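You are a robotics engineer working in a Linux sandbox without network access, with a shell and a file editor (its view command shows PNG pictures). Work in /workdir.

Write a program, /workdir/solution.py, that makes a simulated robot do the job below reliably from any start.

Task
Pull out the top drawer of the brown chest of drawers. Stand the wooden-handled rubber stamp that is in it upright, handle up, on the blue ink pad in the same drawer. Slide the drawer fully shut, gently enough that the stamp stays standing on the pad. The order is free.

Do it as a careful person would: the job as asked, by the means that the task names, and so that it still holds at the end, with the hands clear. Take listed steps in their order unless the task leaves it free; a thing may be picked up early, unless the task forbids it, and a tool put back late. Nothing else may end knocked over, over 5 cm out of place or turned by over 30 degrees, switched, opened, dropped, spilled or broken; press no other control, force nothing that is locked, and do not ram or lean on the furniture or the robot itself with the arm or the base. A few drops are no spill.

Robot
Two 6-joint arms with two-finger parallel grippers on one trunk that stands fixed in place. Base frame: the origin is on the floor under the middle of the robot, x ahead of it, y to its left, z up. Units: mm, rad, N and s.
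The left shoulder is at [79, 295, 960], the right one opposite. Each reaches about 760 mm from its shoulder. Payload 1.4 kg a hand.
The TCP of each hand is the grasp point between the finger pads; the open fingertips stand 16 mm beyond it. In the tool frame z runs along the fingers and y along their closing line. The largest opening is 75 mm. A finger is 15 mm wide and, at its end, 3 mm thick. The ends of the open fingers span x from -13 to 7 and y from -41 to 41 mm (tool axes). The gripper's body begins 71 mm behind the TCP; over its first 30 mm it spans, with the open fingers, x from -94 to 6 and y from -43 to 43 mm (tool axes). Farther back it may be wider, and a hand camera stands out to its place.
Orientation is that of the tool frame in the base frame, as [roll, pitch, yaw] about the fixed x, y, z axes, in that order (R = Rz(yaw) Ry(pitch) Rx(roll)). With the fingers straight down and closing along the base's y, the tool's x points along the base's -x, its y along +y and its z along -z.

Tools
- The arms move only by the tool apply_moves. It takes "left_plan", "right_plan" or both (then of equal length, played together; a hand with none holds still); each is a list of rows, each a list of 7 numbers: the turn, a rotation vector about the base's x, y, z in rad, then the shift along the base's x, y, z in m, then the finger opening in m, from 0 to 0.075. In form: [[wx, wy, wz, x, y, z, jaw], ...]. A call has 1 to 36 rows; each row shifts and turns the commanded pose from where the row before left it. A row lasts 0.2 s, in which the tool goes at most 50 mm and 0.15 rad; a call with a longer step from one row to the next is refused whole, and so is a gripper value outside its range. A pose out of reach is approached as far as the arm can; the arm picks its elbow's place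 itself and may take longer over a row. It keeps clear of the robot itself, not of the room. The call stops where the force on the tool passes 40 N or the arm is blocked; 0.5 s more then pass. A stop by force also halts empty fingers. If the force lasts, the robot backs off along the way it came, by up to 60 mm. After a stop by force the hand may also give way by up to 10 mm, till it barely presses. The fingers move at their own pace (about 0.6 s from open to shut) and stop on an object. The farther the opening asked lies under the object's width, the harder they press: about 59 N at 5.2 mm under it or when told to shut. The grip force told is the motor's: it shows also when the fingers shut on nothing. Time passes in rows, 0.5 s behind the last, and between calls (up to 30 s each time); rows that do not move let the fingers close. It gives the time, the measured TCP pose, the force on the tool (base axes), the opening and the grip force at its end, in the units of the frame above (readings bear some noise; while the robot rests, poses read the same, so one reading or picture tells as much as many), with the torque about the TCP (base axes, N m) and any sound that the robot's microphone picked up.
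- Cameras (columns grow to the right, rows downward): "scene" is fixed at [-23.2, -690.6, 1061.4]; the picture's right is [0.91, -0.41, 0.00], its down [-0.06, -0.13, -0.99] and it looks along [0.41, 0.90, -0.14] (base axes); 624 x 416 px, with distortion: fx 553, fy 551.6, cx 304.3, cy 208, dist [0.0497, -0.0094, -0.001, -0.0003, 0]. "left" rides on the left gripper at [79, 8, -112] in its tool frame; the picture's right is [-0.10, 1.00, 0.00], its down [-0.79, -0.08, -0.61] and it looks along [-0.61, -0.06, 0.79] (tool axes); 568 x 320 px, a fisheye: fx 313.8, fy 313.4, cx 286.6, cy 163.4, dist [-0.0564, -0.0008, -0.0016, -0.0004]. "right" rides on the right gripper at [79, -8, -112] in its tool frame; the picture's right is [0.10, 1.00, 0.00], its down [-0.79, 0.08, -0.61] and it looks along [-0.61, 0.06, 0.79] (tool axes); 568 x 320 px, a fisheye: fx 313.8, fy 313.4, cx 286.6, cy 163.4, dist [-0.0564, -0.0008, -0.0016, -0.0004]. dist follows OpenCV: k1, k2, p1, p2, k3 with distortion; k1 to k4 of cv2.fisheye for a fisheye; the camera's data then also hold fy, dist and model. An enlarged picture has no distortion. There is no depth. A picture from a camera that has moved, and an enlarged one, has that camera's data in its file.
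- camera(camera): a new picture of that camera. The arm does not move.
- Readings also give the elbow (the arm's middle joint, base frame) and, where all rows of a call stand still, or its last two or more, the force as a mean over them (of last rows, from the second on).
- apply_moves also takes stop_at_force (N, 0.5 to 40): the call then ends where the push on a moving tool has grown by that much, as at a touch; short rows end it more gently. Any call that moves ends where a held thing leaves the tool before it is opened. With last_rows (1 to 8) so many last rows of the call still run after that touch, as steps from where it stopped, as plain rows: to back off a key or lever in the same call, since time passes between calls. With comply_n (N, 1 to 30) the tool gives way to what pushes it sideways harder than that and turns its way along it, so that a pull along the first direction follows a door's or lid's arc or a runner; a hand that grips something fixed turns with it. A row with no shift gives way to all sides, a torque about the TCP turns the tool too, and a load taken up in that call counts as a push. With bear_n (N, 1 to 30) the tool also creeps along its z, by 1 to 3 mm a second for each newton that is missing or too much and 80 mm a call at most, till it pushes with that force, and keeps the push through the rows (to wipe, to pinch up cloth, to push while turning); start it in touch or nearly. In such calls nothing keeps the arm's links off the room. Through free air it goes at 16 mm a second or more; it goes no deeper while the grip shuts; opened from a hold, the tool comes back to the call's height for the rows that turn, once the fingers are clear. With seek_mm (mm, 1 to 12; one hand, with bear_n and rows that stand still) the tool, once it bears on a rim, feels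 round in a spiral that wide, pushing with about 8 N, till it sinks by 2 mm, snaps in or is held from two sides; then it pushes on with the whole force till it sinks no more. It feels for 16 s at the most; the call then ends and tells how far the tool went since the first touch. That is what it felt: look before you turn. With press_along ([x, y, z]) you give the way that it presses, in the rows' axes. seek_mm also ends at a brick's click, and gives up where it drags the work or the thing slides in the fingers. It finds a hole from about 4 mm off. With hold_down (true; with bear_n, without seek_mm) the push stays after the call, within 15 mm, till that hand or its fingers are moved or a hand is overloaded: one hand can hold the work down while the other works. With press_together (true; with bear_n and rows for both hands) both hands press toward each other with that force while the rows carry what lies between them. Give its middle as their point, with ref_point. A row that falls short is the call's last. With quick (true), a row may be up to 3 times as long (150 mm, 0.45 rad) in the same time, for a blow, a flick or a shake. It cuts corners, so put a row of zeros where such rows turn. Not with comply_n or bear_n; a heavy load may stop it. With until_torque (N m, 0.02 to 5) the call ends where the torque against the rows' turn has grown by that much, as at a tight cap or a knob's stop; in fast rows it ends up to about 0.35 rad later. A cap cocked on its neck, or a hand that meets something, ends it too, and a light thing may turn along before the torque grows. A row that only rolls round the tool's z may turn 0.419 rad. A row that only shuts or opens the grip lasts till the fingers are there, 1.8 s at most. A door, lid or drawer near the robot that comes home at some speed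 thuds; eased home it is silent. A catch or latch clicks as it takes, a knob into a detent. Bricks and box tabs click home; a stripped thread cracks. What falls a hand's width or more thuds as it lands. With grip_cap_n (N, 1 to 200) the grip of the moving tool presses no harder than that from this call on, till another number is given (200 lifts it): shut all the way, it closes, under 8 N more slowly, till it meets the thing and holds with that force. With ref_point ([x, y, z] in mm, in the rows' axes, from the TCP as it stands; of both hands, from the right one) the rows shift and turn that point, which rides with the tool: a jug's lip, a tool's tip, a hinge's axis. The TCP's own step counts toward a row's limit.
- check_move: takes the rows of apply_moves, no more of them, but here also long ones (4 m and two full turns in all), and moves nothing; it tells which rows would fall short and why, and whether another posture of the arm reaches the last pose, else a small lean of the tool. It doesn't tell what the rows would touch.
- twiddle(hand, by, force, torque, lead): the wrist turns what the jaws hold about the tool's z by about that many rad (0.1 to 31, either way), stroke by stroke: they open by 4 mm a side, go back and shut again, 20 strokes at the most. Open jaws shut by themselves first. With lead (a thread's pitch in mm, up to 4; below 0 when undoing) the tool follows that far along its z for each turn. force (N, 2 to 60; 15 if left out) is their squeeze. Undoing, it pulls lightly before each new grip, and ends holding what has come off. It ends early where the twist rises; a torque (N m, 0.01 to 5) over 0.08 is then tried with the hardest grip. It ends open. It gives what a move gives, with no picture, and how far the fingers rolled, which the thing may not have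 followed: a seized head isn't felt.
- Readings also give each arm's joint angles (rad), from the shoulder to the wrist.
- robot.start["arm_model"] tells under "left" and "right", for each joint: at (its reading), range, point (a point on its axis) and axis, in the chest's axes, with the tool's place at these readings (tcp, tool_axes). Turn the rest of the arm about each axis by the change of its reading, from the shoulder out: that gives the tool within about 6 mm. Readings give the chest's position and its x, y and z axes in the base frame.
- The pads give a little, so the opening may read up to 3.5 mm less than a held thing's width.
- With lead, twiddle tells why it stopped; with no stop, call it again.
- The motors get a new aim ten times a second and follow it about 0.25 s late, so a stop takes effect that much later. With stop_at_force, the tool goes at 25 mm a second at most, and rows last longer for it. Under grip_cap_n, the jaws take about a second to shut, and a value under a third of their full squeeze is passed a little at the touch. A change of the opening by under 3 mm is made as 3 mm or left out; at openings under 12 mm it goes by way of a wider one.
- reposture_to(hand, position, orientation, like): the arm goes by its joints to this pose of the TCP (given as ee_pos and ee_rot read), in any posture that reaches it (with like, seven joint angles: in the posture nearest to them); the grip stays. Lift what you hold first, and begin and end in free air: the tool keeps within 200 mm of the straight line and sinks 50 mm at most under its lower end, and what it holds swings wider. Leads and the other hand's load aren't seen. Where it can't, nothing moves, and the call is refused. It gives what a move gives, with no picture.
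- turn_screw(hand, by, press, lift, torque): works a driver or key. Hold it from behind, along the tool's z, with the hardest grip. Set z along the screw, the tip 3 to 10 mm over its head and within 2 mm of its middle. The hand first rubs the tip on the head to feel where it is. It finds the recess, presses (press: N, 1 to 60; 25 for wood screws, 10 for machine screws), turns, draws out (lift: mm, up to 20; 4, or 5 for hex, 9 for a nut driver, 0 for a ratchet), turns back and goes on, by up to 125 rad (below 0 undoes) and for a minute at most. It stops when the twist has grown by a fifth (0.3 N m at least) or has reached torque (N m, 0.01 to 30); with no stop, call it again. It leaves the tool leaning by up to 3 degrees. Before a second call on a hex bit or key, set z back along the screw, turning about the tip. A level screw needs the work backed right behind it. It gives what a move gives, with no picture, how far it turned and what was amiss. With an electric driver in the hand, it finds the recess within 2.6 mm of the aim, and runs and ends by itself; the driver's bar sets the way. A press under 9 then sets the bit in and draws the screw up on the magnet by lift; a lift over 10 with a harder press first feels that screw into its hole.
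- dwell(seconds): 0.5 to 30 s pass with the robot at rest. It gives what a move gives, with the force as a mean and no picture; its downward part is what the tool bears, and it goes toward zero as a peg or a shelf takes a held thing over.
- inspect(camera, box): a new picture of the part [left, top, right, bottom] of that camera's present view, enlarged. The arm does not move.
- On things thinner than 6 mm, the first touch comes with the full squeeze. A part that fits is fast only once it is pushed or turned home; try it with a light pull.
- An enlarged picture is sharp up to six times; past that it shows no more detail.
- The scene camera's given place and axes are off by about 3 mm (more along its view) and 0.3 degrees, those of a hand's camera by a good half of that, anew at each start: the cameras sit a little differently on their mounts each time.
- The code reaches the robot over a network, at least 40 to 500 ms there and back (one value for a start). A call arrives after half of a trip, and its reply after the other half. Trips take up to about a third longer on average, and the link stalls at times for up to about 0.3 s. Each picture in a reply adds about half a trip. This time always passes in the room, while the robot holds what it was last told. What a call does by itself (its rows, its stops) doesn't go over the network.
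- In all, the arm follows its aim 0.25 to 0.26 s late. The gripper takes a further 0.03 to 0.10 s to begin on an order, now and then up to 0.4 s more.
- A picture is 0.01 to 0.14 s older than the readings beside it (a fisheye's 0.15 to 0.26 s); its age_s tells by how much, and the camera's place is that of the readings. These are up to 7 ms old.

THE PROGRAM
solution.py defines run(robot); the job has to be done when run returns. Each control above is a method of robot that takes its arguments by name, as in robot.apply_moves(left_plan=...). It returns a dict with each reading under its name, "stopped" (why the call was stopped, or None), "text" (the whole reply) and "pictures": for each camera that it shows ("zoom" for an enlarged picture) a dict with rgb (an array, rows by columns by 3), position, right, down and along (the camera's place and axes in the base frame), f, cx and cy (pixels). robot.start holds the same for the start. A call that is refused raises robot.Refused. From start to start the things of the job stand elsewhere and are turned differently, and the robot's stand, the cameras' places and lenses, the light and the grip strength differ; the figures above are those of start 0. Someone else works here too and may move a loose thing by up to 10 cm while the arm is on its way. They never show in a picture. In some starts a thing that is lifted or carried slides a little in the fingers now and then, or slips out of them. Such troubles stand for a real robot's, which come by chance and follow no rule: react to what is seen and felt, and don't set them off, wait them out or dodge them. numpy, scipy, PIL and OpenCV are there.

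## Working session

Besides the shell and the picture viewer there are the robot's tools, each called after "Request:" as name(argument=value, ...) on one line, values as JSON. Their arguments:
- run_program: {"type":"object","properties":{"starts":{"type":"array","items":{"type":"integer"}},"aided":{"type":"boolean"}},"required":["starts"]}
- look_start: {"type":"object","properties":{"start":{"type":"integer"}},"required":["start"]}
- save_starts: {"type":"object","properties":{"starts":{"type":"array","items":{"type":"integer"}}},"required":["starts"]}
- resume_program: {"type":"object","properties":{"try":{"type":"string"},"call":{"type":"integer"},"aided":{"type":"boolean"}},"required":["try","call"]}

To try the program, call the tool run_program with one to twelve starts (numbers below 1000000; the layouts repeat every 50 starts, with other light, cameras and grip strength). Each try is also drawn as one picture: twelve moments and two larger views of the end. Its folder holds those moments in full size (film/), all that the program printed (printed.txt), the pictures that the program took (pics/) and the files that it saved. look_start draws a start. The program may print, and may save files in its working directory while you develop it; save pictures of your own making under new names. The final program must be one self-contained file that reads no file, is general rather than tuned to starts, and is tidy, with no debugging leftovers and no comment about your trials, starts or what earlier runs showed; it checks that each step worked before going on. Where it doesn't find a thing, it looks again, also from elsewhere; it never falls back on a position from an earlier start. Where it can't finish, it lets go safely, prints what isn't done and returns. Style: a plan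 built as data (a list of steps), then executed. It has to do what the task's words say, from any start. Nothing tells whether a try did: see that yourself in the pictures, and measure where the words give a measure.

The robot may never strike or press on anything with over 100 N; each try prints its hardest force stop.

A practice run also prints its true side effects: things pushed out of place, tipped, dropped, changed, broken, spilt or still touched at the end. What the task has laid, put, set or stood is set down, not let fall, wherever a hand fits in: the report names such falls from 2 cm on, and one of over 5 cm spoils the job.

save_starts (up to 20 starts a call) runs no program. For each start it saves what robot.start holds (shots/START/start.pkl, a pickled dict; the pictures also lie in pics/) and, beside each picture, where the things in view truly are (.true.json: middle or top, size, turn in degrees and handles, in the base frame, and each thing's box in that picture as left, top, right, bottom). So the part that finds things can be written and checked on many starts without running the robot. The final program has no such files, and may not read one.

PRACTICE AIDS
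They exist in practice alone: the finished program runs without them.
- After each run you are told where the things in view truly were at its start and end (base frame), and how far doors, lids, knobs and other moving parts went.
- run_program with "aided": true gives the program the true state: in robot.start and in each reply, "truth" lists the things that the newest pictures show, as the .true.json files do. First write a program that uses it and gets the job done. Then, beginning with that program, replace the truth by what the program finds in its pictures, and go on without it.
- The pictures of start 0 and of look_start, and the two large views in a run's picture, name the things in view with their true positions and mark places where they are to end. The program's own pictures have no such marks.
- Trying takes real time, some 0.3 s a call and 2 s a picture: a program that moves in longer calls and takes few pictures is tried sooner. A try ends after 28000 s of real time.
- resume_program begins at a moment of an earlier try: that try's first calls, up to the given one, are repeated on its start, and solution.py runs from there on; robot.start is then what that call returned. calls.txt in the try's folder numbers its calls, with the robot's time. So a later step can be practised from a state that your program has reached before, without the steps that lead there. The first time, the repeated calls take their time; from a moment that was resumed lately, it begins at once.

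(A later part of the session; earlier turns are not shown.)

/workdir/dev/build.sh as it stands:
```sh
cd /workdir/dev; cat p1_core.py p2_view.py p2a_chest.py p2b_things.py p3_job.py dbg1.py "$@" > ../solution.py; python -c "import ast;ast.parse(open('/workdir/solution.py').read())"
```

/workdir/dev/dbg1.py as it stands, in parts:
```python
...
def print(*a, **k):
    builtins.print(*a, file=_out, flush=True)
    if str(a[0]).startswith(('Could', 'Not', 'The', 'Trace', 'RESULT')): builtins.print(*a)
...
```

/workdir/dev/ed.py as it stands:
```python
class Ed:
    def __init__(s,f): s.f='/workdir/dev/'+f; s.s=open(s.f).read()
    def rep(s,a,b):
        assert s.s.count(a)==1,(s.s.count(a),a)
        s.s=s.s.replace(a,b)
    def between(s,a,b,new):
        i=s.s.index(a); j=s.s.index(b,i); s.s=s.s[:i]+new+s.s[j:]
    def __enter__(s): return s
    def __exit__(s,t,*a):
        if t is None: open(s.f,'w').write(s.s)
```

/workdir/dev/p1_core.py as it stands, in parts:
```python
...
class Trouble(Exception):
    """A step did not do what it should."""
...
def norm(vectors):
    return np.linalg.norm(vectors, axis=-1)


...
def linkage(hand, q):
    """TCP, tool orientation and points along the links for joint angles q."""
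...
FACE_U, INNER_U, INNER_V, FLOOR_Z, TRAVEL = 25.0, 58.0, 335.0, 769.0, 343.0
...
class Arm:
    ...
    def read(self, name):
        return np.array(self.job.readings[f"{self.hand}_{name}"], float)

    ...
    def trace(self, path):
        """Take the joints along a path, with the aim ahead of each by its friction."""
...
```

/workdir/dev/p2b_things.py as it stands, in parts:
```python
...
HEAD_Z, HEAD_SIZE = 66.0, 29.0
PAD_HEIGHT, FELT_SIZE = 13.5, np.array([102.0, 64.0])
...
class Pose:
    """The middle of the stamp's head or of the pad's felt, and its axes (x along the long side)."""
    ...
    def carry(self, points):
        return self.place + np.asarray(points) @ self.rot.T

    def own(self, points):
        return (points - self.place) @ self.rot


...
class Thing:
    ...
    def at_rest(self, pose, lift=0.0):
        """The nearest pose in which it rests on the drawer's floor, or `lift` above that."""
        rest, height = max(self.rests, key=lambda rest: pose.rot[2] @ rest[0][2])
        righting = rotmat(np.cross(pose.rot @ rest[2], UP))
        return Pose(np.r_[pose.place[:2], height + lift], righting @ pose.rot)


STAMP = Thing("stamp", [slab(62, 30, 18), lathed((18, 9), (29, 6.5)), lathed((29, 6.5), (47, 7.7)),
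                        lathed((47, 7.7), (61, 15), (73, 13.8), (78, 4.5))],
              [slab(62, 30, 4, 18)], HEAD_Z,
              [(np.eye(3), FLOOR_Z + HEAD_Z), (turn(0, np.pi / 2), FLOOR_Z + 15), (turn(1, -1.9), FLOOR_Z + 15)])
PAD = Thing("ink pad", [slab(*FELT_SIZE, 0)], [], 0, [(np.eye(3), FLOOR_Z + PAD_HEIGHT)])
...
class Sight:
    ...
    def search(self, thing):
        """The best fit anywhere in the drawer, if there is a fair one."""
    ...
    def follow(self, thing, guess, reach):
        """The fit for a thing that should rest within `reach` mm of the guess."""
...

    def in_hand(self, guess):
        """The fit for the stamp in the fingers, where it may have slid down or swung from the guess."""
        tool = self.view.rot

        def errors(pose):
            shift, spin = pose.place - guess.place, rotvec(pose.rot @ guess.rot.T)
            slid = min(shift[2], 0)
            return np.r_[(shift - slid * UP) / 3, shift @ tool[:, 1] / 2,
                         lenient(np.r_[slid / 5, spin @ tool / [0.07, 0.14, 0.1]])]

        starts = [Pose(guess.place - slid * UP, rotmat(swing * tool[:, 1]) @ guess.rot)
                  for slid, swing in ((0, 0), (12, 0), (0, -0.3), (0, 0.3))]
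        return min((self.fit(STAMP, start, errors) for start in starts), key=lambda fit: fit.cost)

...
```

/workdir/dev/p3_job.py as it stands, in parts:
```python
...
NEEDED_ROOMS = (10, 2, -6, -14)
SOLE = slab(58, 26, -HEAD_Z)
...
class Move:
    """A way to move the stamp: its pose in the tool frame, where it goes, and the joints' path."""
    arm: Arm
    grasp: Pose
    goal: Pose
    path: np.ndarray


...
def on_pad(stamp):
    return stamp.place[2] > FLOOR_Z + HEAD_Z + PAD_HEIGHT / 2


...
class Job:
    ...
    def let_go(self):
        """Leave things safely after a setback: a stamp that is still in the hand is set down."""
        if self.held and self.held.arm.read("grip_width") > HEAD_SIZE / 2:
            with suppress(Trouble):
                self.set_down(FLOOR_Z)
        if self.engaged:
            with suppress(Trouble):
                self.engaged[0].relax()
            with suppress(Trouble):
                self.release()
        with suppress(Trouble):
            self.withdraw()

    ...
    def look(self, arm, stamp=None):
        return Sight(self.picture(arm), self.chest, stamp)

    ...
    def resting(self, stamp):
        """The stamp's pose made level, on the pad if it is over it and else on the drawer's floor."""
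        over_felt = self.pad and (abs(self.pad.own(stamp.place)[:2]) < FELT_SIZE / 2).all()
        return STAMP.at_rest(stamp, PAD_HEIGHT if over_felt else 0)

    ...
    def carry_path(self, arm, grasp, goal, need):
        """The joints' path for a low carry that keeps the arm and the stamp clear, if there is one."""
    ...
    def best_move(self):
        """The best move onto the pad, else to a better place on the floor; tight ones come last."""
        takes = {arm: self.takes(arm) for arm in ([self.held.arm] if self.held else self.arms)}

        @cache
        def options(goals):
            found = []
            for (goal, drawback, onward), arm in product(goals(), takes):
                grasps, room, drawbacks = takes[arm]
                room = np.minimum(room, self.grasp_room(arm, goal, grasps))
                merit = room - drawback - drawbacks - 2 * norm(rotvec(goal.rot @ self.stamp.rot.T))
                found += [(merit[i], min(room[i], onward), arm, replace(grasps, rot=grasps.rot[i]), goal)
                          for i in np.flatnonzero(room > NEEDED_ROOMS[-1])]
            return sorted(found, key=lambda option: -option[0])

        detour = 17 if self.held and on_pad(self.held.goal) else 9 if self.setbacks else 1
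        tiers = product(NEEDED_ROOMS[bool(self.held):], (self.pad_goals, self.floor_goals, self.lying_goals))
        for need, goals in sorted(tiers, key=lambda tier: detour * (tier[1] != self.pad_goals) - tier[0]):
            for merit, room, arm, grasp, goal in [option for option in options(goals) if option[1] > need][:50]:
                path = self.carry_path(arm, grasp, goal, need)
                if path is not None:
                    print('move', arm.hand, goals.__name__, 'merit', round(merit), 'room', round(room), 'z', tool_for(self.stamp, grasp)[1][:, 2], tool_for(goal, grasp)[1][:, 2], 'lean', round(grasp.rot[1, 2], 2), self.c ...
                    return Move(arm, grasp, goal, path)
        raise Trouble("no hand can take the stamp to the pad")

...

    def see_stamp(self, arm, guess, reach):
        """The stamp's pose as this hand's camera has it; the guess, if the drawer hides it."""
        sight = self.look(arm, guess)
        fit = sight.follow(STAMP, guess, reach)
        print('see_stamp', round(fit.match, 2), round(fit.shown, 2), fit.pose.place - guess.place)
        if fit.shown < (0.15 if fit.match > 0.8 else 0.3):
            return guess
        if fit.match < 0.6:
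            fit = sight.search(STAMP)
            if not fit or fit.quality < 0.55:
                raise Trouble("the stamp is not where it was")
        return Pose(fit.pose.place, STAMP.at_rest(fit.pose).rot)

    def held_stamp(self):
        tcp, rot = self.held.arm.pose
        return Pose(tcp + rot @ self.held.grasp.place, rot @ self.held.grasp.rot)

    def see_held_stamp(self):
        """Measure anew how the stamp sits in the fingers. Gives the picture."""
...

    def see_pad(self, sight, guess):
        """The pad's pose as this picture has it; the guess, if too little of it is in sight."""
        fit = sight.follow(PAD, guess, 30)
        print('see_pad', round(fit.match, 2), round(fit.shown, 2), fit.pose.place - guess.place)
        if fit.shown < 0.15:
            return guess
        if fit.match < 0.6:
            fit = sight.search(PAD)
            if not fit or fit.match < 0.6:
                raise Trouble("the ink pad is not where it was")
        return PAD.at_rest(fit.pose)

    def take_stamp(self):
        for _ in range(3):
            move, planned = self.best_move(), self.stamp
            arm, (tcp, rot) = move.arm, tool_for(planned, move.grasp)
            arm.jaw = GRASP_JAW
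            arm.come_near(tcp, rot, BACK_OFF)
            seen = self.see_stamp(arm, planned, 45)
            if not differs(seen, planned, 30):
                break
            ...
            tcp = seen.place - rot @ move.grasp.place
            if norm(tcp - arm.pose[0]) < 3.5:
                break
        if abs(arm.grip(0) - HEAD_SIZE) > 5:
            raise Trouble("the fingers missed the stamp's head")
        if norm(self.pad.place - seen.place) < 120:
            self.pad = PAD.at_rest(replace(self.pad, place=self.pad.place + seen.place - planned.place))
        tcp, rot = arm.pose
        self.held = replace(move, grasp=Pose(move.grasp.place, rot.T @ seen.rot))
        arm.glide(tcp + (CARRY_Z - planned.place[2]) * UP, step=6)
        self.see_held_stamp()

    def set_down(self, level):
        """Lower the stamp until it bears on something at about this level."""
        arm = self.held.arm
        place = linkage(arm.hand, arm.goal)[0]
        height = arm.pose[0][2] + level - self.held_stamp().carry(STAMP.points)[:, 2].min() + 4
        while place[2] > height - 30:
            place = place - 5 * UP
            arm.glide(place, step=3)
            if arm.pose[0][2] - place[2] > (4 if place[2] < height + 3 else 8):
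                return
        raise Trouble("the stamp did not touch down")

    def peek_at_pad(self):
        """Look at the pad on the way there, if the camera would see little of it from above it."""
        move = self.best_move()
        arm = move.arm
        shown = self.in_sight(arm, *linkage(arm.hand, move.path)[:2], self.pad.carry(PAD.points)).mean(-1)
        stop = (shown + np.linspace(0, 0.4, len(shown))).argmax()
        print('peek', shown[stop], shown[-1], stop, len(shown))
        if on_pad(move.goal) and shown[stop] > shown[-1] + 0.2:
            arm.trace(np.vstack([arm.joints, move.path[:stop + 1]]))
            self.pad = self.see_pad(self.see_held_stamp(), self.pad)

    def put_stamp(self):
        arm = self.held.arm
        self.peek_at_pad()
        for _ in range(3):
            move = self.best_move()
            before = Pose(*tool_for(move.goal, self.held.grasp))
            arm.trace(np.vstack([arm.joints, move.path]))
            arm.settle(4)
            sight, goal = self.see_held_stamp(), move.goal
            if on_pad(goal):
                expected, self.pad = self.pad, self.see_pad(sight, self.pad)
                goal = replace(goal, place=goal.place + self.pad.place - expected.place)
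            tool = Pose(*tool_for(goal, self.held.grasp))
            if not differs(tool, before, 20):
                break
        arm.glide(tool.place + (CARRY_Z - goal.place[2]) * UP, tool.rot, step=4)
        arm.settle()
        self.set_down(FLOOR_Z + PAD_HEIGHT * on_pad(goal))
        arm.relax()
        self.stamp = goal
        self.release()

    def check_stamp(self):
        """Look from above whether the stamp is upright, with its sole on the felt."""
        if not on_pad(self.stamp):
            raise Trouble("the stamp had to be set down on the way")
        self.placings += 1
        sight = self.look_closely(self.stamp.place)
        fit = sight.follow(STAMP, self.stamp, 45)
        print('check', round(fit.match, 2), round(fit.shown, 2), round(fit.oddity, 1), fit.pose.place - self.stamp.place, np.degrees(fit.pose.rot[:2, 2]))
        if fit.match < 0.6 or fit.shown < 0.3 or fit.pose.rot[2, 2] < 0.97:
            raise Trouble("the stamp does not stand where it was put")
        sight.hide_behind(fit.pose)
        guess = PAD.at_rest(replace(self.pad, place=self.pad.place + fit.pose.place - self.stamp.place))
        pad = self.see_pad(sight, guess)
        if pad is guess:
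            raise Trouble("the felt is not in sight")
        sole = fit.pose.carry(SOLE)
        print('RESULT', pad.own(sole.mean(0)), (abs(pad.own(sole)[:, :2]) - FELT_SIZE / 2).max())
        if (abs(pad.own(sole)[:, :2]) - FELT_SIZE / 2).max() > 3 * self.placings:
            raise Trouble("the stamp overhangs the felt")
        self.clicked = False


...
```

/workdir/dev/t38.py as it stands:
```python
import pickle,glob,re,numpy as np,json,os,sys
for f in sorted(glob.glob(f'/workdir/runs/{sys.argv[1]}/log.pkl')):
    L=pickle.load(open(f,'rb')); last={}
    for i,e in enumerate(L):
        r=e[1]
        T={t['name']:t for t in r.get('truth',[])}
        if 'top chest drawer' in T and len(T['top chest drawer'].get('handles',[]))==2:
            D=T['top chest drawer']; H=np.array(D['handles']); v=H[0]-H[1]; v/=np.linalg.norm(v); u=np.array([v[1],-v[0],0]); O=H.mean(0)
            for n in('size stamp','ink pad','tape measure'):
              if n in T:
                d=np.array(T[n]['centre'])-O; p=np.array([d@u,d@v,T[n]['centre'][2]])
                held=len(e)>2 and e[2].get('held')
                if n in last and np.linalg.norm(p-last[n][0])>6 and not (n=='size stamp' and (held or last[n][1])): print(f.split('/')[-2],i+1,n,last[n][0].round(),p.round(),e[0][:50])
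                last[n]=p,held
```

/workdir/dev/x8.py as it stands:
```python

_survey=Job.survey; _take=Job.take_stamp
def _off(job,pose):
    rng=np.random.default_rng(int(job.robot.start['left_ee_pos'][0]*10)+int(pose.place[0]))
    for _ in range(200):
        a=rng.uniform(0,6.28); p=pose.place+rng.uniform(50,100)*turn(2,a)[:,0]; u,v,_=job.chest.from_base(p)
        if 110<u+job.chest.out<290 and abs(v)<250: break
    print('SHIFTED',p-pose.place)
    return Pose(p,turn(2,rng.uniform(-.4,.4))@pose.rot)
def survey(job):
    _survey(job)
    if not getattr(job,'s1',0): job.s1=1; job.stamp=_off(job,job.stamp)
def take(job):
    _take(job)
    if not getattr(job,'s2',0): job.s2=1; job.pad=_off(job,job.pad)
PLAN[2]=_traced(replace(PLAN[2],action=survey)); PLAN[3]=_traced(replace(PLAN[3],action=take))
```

```bash
cd /workdir/dev; python - <<'E'
from ed import Ed
with Ed('p3_job.py') as e:
    e.rep('''    """A way to move the stamp: its pose in the tool frame, where it goes, and the joints' path."""
    arm: Arm
    grasp: Pose
    goal: Pose
''','''    """A way to move the stamp: its pose in the tool frame, from where to where, and the joints' path."""
    arm: Arm
    grasp: Pose
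    start: Pose
    goal: Pose
''')
    e.rep("return Move(arm, grasp, goal, path)","return Move(arm, grasp, self.stamp, goal, path)")
    e.rep('''a stamp that is still in the hand is set down."""
        if self.held and self.held.arm.read("grip_width") > HEAD_SIZE / 2:
            with suppress(Trouble):
                self.set_down(FLOOR_Z)
''','''a stamp that is still in the hand is put back."""
        if self.held and self.held.arm.read("grip_width") > HEAD_SIZE / 2:
            with suppress(Trouble):
                self.carry_back()
            with suppress(Trouble):
                self.set_down(self.held.start)
''')
    e.between('''    def see_stamp(self, arm''','''    def held_stamp''','''    def see_stamp(self, arm, guess, reach):
        """The stamp's pose as this hand's camera has it; the guess, if the drawer hides it."""
        pose = self.look(arm, guess).find_again(STAMP, guess, reach)
        return Pose(pose.place, STAMP.at_rest(pose).rot) if pose else guess

''')
    e.between('''    def see_pad(self, sight''','''    def take_stamp''','''    def see_pad(self, sight):
        """Correct the pad's pose by this picture, unless too little of it is in sight."""
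        self.pad = PAD.at_rest(sight.find_again(PAD, self.pad, 30) or self.pad)

''')
    e.rep("""        self.held = replace(move, grasp=Pose(move.grasp.place, rot.T @ seen.rot))
""","""        self.held = replace(move, grasp=Pose(move.grasp.place, rot.T @ seen.rot), start=self.resting(seen))
""")
    e.between('''    def set_down(self, level):''','''        while place[2] > height - 30''','''    def carry_back(self):
        arm, self.stamp = self.held.arm, self.held_stamp()
        path = self.carry_path(arm, self.held.grasp, self.held.start, NEEDED_ROOMS[-1])
        if path is not None:
            arm.trace(np.vstack([arm.joints, path]))

    def set_down(self, goal):
        """Lower the stamp until it bears on something at about the goal's level."""
        arm, level = self.held.arm, FLOOR_Z + PAD_HEIGHT * on_pad(goal)
        place = linkage(arm.hand, arm.goal)[0]
        height = arm.pose[0][2] + level - self.held_stamp().carry([*SOLE, *STAMP.points])[:, 2].min()
''')
    e.rep("self.set_down(FLOOR_Z + PAD_HEIGHT * on_pad(goal))","self.set_down(goal)")
    e.rep("            self.pad = self.see_pad(self.see_held_stamp(), self.pad)\n","            self.see_pad(self.see_held_stamp())\n")
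    e.rep("""            sight, goal = self.see_held_stamp(), move.goal
            if on_pad(goal):
                expected, self.pad = self.pad, self.see_pad(sight, self.pad)
""","""            sight, goal, expected = self.see_held_stamp(), move.goal, self.pad
            if on_pad(goal):
                self.see_pad(sight)
""")
    e.between("""        guess = PAD.at_rest(replace(self.pad, place=self.pad.place + fit""","""        self.clicked = False""","""        guess = PAD.at_rest(replace(self.pad, place=self.pad.place + fit.pose.place - self.stamp.place))
        pad = sight.find_again(PAD, guess, 30)
        if not pad:
            raise Trouble("the felt is not in sight")
        overhang = (abs(pad.own(fit.pose.carry(SOLE))[:, :2]) - FELT_SIZE / 2).max()
        print('RESULT', pad.own(fit.pose.carry(SOLE).mean(0)), overhang)
        if overhang > 4 * self.placings - 7:
            raise Trouble("the stamp is too near the felt's edge")
""")
with Ed('p2b_things.py') as e:
    e.rep('''    def in_hand(self, guess):''','''    def find_again(self, thing, guess, reach):
        """The thing's pose, near the guess or else anywhere; None if the guess is out of sight."""
        fit = self.follow(thing, guess, reach)
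        print('again', thing.name, round(fit.match, 2), round(fit.shown, 2), fit.pose.place - guess.place)
        hidden = fit.shown < (0.15 if fit.match > 0.6 else 0.25)
        if hidden and norm(fit.pose.place - guess.place) < 25:
            return None
        if hidden or fit.match < 0.6:
            fit = self.search(thing)
            if not fit or fit.match < 0.6 or fit.quality < 0.4:
                raise Trouble(f"the {thing.name} is not where it was")
        return fit.pose

    def in_hand(self, guess):''')
E
sh build.sh x8.py; grep -n "def take_stamp" -A 32 p3_job.py
```

```text
516:    def take_stamp(self):
517-        for _ in range(3):
518-            move, planned = self.best_move(), self.stamp
519-            arm, (tcp, rot) = move.arm, tool_for(planned, move.grasp)
520-            arm.jaw = GRASP_JAW
521-            arm.come_near(tcp, rot, BACK_OFF)
522-            seen = self.see_stamp(arm, planned, 45)
523-            if not differs(seen, planned, 30):
524-                break
525-            self.stamp = self.resting(seen)
526-        self.engaged = arm, GRASP_JAW, BACK_OFF
527-        tcp = seen.place - rot @ move.grasp.place
528-        arm.glide(tcp - 40 * rot[:, 2], rot, step=8)
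529-        for _ in range(3):
530-            arm.glide(tcp, rot, step=8)
531-            arm.settle()
532-            expected, seen = seen, self.see_stamp(arm, seen, 15)
533-            if norm(seen.place - expected.place) > 20:
534-                raise Trouble("the stamp has moved")
535-            tcp = seen.place - rot @ move.grasp.place
536-            if norm(tcp - arm.pose[0]) < 3.5:
537-                break
538-        if abs(arm.grip(0) - HEAD_SIZE) > 5:
539-            raise Trouble("the fingers missed the stamp's head")
540-        if norm(self.pad.place - seen.place) < 120:
541-            self.pad = PAD.at_rest(replace(self.pad, place=self.pad.place + seen.place - planned.place))
542-        tcp, rot = arm.pose
543-        self.held = replace(move, grasp=Pose(move.grasp.place, rot.T @ seen.rot), start=self.resting(seen))
544-        arm.glide(tcp + (CARRY_Z - planned.place[2]) * UP, step=6)
545-        self.see_held_stamp()
546-
547-    def carry_back(self):
548-        arm, self.stamp = self.held.arm, self.held_stamp()
```

Request:
run_program(starts=[177,154,228,201,217,223], aided=true)

```text
start 177: the program ran to its end; ended at 465 s after 177 calls; force stops 0; side effects: none; picture: runs/027_start177/film.png
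truly, at the start (base frame, mm): top chest drawer middle [755.0, 0.0, 810.0], slid to 0.0 (shut 0.0, open 343.0); heel strap middle [650.0, 280.0, 1015.0], turned to 0.0 degrees (shut 0.0, open 150.0); heel strap middle [650.0, 190.0, 1015.0], turned to 0.0 degrees (shut 0.0, open 150.0); right finished sandal middle [701.0, 279.0, 991.0], turned 0.0 degrees; left finished sandal middle [701.0, 191.0, 991.0], turned 0.0 degrees
truly, at the end (base frame, mm): top chest drawer middle [755.0, 0.0, 810.0], slid to -0.0 (shut 0.0, open 343.0); size stamp middle [831.0, 179.0, 822.0], turned -153.0 degrees; ink pad middle [846.0, 150.0, 777.0], turned -153.0 degrees; heel strap middle [650.0, 280.0, 1015.0], turned to 0.0 degrees (shut 0.0, open 150.0); heel strap middle [650.0, 190.0, 1015.0], turned to 0.0 degrees (shut 0.0, open 150.0)
truly, parts that move: top chest drawer slides from 0 (shut) to 343 (open) mm: 0 at the start, 0 to 343 on the way, -0 at the end; heel strap turns from 0 (shut) to 150 (open) degrees: 0 at the start, 0 to 0 on the way, 0 at the end; heel strap turns from 0 (shut) to 150 (open) degrees: 0 at the start, 0 to 0 on the way, 0 at the end; second chest drawer slides from 0 (shut) to 343 (open) mm: 0 at the start, 0 to 0 on the way, 0 at the end; kitchen scale tare button slides from 0 (shut) to 2 (open) mm: -0 at the start, -0 to -0 on the way, -0 at the end; heel strap turns from 0 (shut) to 150 (open) degrees: 0 at the start, 0 to 0 on the way, 0 at the end
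Could not pull out the top drawer: the left arm was stopped (stopped in row 6 (left hand): the arm was blocked (hand on something outside); the commanded pose is now the measured one).
Could not pick up the stamp: the left arm was stopped (stopped in row 8 (left hand): the held thing left the tool; the commanded pose is now the measured one).
Could not stand the stamp on the pad: the ink pad is not where it was.
RESULT [-4.  -4.7  0.8] -13.12354265824386
The stamp stands on the ink pad and the drawer is shut.

start 154: the program ran to its end; ended at 271 s after 120 calls; force stops 0; side effects: none; picture: runs/027_start154/film.png
truly, at the start (base frame, mm): top chest drawer middle [711.0, -710.0, 810.0], slid to 0.0 (shut 0.0, open 343.0); marker pen middle [467.0, -848.0, 959.0], turned -125.0 degrees
truly, at the end (base frame, mm): top chest drawer middle [711.0, -710.0, 810.0], slid to -0.0 (shut 0.0, open 343.0)
truly, parts that move: top chest drawer slides from 0 (shut) to 343 (open) mm: 0 at the start, 0 to 343 on the way, -0 at the end; heel strap turns from 0 (shut) to 150 (open) degrees: 0 at the start, 0 to 0 on the way, 0 at the end; heel strap turns from 0 (shut) to 150 (open) degrees: 0 at the start, 0 to 0 on the way, 0 at the end; second chest drawer slides from 0 (shut) to 343 (open) mm: 0 at the start, 0 to 0 on the way, 0 at the end; heel strap turns from 0 (shut) to 150 (open) degrees: 0 at the start, 0 to 0 on the way, 0 at the end
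Could not see that the stamp stands on the felt: the stamp had to be set down on the way.
RESULT [-12.9   2.5   6.1] -9.010506040777415
The stamp stands on the ink pad and the drawer is shut.

start 228: the program ran to its end; ended at 238 s after 103 calls; force stops 0; side effects: none; picture: runs/027_start228/film.png
truly, at the start (base frame, mm): top chest drawer middle [755.0, -100.0, 810.0], slid to 0.0 (shut 0.0, open 343.0); heel strap middle [650.0, 180.0, 1015.0], turned to 0.0 degrees (shut 0.0, open 150.0); heel strap middle [650.0, 90.0, 1015.0], turned to 0.0 degrees (shut 0.0, open 150.0); right finished sandal middle [701.0, 179.0, 991.0], turned 0.0 degrees; left finished sandal middle [701.0, 91.0, 991.0], turned 0.0 degrees; index card middle [720.0, -180.0, 951.0], turned -90.0 degrees
truly, at the end (base frame, mm): top chest drawer middle [755.0, -100.0, 810.0], slid to -0.0 (shut 0.0, open 343.0); size stamp middle [691.0, 183.0, 822.0], turned 90.0 degrees; ink pad middle [725.0, 176.0, 777.0], turned -90.0 degrees; heel strap middle [650.0, 180.0, 1015.0], turned to 0.0 degrees (shut 0.0, open 150.0)
truly, parts that move: top chest drawer slides from 0 (shut) to 343 (open) mm: 0 at the start, 0 to 343 on the way, -0 at the end; heel strap turns from 0 (shut) to 150 (open) degrees: 0 at the start, 0 to 0 on the way, 0 at the end; heel strap turns from 0 (shut) to 150 (open) degrees: 0 at the start, 0 to 0 on the way, 0 at the end; heel strap turns from 0 (shut) to 150 (open) degrees: 0 at the start, 0 to 0 on the way, 0 at the end; second chest drawer slides from 0 (shut) to 343 (open) mm: 0 at the start, 0 to 0 on the way, 0 at the end
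RESULT [ 2.9 -7.3 -4.1] -11.349293357808762
The stamp stands on the ink pad and the drawer is shut.

start 201: the program ran to its end; ended at 315 s after 140 calls; force stops 0; side effects: none; picture: runs/027_start201/film.png
truly, at the start (base frame, mm): top chest drawer middle [805.0, -50.0, 810.0], slid to 0.0 (shut 0.0, open 343.0); heel strap middle [700.0, 230.0, 1015.0], turned to 0.0 degrees (shut 0.0, open 150.0); heel strap middle [700.0, 140.0, 1015.0], turned to 0.0 degrees (shut 0.0, open 150.0)
truly, at the end (base frame, mm): top chest drawer middle [805.0, -50.0, 810.0], slid to -0.0 (shut 0.0, open 343.0); size stamp middle [921.0, 190.0, 822.0], turned -36.0 degrees; ink pad middle [893.0, 166.0, 777.0], turned 135.0 degrees
truly, parts that move: top chest drawer slides from 0 (shut) to 343 (open) mm: 0 at the start, 0 to 343 on the way, -0 at the end; heel strap turns from 0 (shut) to 150 (open) degrees: 0 at the start, 0 to 0 on the way, 0 at the end; heel strap turns from 0 (shut) to 150 (open) degrees: 0 at the start, 0 to 0 on the way, 0 at the end; second chest drawer slides from 0 (shut) to 343 (open) mm: 0 at the start, 0 to 0 on the way, 0 at the end; heel strap turns from 0 (shut) to 150 (open) degrees: 0 at the start, 0 to 0 on the way, 0 at the end
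Could not see that the stamp stands on the felt: the stamp had to be set down on the way.
RESULT [3.3 1.9 5. ] -12.040521907669007
The stamp stands on the ink pad and the drawer is shut.

start 217: the program ran to its end; ended at 357 s after 153 calls; force stops 0; side effects: none; picture: runs/027_start217/film.png
truly, at the start (base frame, mm): top chest drawer middle [805.0, 100.0, 810.0], slid to 0.0 (shut 0.0, open 343.0); heel strap middle [700.0, 290.0, 1015.0], turned to 0.0 degrees (shut 0.0, open 150.0); heel strap middle [700.0, 380.0, 1015.0], turned to 0.0 degrees (shut 0.0, open 150.0)
truly, at the end (base frame, mm): top chest drawer middle [805.0, 100.0, 810.0], slid to -0.0 (shut 0.0, open 343.0); size stamp middle [900.0, 290.0, 822.0], turned 15.0 degrees; ink pad middle [912.0, 260.0, 777.0], turned -154.0 degrees
truly, parts that move: top chest drawer slides from 0 (shut) to 343 (open) mm: 0 at the start, 0 to 343 on the way, -0 at the end; heel strap turns from 0 (shut) to 150 (open) degrees: 0 at the start, 0 to 0 on the way, 0 at the end; heel strap turns from 0 (shut) to 150 (open) degrees: 0 at the start, 0 to 0 on the way, 0 at the end; second chest drawer slides from 0 (shut) to 343 (open) mm: 0 at the start, 0 to 0 on the way, 0 at the end; heel strap turns from 0 (shut) to 150 (open) degrees: 0 at the start, 0 to 0 on the way, 0 at the end
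RESULT [-87.2  -0.9   4.7] 67.15003001179478
Could not see that the stamp stands on the felt: the stamp is too near the felt's edge.
RESULT [ 2.5 -3.   4.1] -10.6356824206927
The stamp stands on the ink pad and the drawer is shut.

start 223: the program ran to its end; ended at 334 s after 144 calls; force stops 0; side effects: none; picture: runs/027_start223/film.png
truly, at the start (base frame, mm): top chest drawer middle [805.0, -100.0, 810.0], slid to 0.0 (shut 0.0, open 343.0); heel strap middle [700.0, 180.0, 1015.0], turned to 0.0 degrees (shut 0.0, open 150.0); heel strap middle [700.0, 90.0, 1015.0], turned to 0.0 degrees (shut 0.0, open 150.0)
truly, at the end (base frame, mm): top chest drawer middle [805.0, -100.0, 810.0], slid to -0.0 (shut 0.0, open 343.0); size stamp middle [884.0, 95.0, 822.0], turned -25.0 degrees; ink pad middle [896.0, 130.0, 777.0], turned -22.0 degrees
truly, parts that move: top chest drawer slides from 0 (shut) to 343 (open) mm: 0 at the start, 0 to 343 on the way, -0 at the end; heel strap turns from 0 (shut) to 150 (open) degrees: 0 at the start, 0 to 0 on the way, 0 at the end; heel strap turns from 0 (shut) to 150 (open) degrees: 0 at the start, 0 to 0 on the way, 0 at the end; second chest drawer slides from 0 (shut) to 343 (open) mm: 0 at the start, 0 to 0 on the way, 0 at the end; heel strap turns from 0 (shut) to 150 (open) degrees: 0 at the start, 0 to 0 on the way, 0 at the end; kitchen scale tare button slides from 0 (shut) to 2 (open) mm: -0 at the start, -0 to -0 on the way, -0 at the end
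RESULT [-41.3 -20.9   3. ] 20.501610708705087
Could not see that the stamp stands on the felt: the stamp is too near the felt's edge.
RESULT [-1.  -0.1 -0.5] -17.84023374297253
The stamp stands on the ink pad and the drawer is shut.
```

```bash
cd /workdir; for s in 217 223; do grep -v '^  ' runs/027_start$s/out.txt | grep -v '^close\|STEP\|^hold' | cut -c1-180 | head -24; echo; done; grep -B6 -m1 'Could not pull' runs/027_start177/out.txt | cut -c1-170; cd dev; python t38.py '027_*'
```

```text
STATE [637.   95.4   0.    0. ] False
STATE [637.   95.4   0.  343. ] False
SHIFTED [-68.3 -11.8   0. ]
STATE [637.   95.4   0.  343. ] (array([-65.6, -51.3, 835. ]), 89) (array([-74.8, 192. , 782.5]), 27) [ -56.  -227.8  805. ]
move left pad_goals merit 8 room 26 z [ 0.6  0.3 -0.7] [ 0.5 -0.4 -0.7] lean -0.2 [-74.8 192.  848.5] 0
again stamp 0.9 0.9 [65.3 16.9  7.9]
move left floor_goals merit 13 room 7 z [ 0.9  0.  -0.5] [ 0.4 -0.8 -0.5] lean 0.0 [-123.   50.  835.] 0
again stamp 0.9 0.9 [-4.4 -1.1 14.4]
again stamp 0.96 0.84 [-2.6  3.  -1.7]
again stamp 0.96 0.78 [-0.9  0.4  1.3]
held 0.97 0.82 [-0.9  0.4 -1.8] [ 0.1 -1.8 -4.1]
SHIFTED [-85.  -38.7   0. ]
STATE [637.   95.4   0.  343. ] (array([-10.8, -30.2, 876.5]), 108) (array([-159.8,  153.3,  782.5]), 9) [ -56.  -227.8  805. ]
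move left pad_goals merit -5 room 11 z [ 0.9  0.  -0.5] [ 0.3  0.8 -0.5] lean 0.07 [-159.8  153.3  848.5] -19
peek 0.3333333333333333 0.3333333333333333 20 21
move left pad_goals merit -5 room 11 z [ 0.9  0.  -0.5] [ 0.3  0.8 -0.5] lean 0.07 [-159.8  153.3  848.5] -19
held 0.94 0.88 [-0.2 -0.1 -0. ] [ 1.1 -0.7  1. ]
again ink pad 0.27 0.16 [ 5.9 10.   2.9]
STATE [637.   95.4   0.  343. ] (array([-159.8,  153.3,  848.5]), 170) (array([-159.8,  153.3,  782.5]), 9) [ -56.  -227.8  805. ]
check 0.78 0.93 1.8 [-0.3 -1.  -0.1] [-3.8 -2.9]
again ink pad 0.96 0.83 [81.3 44.7 -2.6]
RESULT [-87.2  -0.9   4.7] 67.15003001179478
Could not see that the stamp stands on the felt: the stamp is too near the felt's edge.
STATE [637.   95.4   0.  343. ] (array([-171.8,  151.2,  835. ]), -22) (array([-84.2, 192.1, 782.5]), 28) [ -51.8 -226.8  805. ]

STATE [ 637.4 -100.1   -0.3    0. ] False
STATE [ 637.4 -100.1   -0.3  343. ] False
SHIFTED [-27.3 -53.6   0. ]
STATE [ 637.4 -100.1   -0.3  343. ] (array([-150.5, -137.3,  835. ]), 19) (array([-99.8, 204.1, 782.5]), 161) [-181.1 -187.7  805. ]
move right pad_goals merit -6 room 11 z [ 0.3  0.6 -0.8] [ 0.6  0.3 -0.8] lean 0.0 [-99.8 204.1 848.5] 10
again stamp 0.88 0.91 [24.3 46.6  4.2]
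move right pad_goals merit 4 room 26 z [ 0.4 -0.7 -0.6] [ 0.3  0.7 -0.6] lean 0.0 [-99.8 204.1 848.5] 0
again stamp 0.92 0.9 [1.3 8.7 3.3]
again stamp 0.91 0.89 [-1.6 -0.6  0.1]
held 0.92 0.92 [-0.5  1.   0.2] [ 0.4  2.4 -1.1]
SHIFTED [-91.1  35.    0. ]
STATE [ 637.4 -100.1   -0.3  343. ] (array([-124.6,  -81.6,  871.4]), 30) (array([-191.1,  238.5,  782.5]), 162) [-181.1 -187.7  805. ]
move right pad_goals merit 18 room 30 z [ 0.4 -0.7 -0.6] [ 0.1  0.8 -0.6] lean 0.02 [-191.1  238.5  848.5] 10
peek 0.7777777777777778 0.4444444444444444 39 45
held 0.94 0.95 [0.6 0.2 0.3] [-0.1  5.7  0.1]
again ink pad 0.0 0.0 [  0.2 -54.3  -2.1]
move right pad_goals merit -21 room -5 z [ 0.3  0.7 -0.6] [ 0.8 -0.  -0.5] lean 0.02 [-64.1 208.5 848.5] 19
held 0.94 0.93 [-0.3  0.1 -0.8] [0.9 1.2 0.6]
again ink pad 0.0 0.01 [-6.7 -2.2 -2.2]
STATE [ 637.4 -100.1   -0.3  343. ] (array([-64.1, 208.5, 848.5]), 87) (array([-64.1, 208.5, 782.5]), 68) [-181.1 -187.7  805. ]
check 0.96 0.96 0.7 [ 8.9 -6.1 -0.8] [2.5 0.1]
again ink pad 0.58 1.0 [-53.6   8.6  -0.9]
RESULT [-41.3 -20.9   3. ] 20.501610708705087
Could not see that the stamp stands on the felt: the stamp is too near the felt's edge.

  46 t=131 l slide/ease_out/move_drawer n=8 at [288.7 113.5 894. ] off [-154.5   -7.1    2. ] F [14.7 -2.4  0.1] w 30.4  
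  47 t=133 l slide/ease_out/move_drawer n=8 at [277.6 113.9 893.1] off [-165.6   -6.7    1.1] F [14.9 -0.9  1.5] w 30.6  
  48 t=136 l slide/ease_out/move_drawer n=8 at [270.5 113.6 893.7] off [-172.7   -7.     1.7] F [20.1 -2.7  0.6] w 30.6  
  49 t=138 l slide/ease_out/move_drawer n=8 at [269.3 112.4 893.9] off [-173.9   -8.2    1.9] F [22.9  0.5  0.1] w 30.3  
  50 t=141 l slide/ease_out/move_drawer n=8 at [281.6 115.6 895.2] off [-161.6   -5.     3.2] F [ 0.4 -0.8  0. ] w 29.9 stopped in row 6 (left hand): the arm was blocked 
  51 reposture_to command/slide/ease_out/move_drawer/open_drawer [('top ches', 343.0, '')]
Could not pull out the top drawer: the left arm was stopped (stopped in row 6 (left hand): the arm was blocked (hand on something outside); the commanded pose is now the 
```

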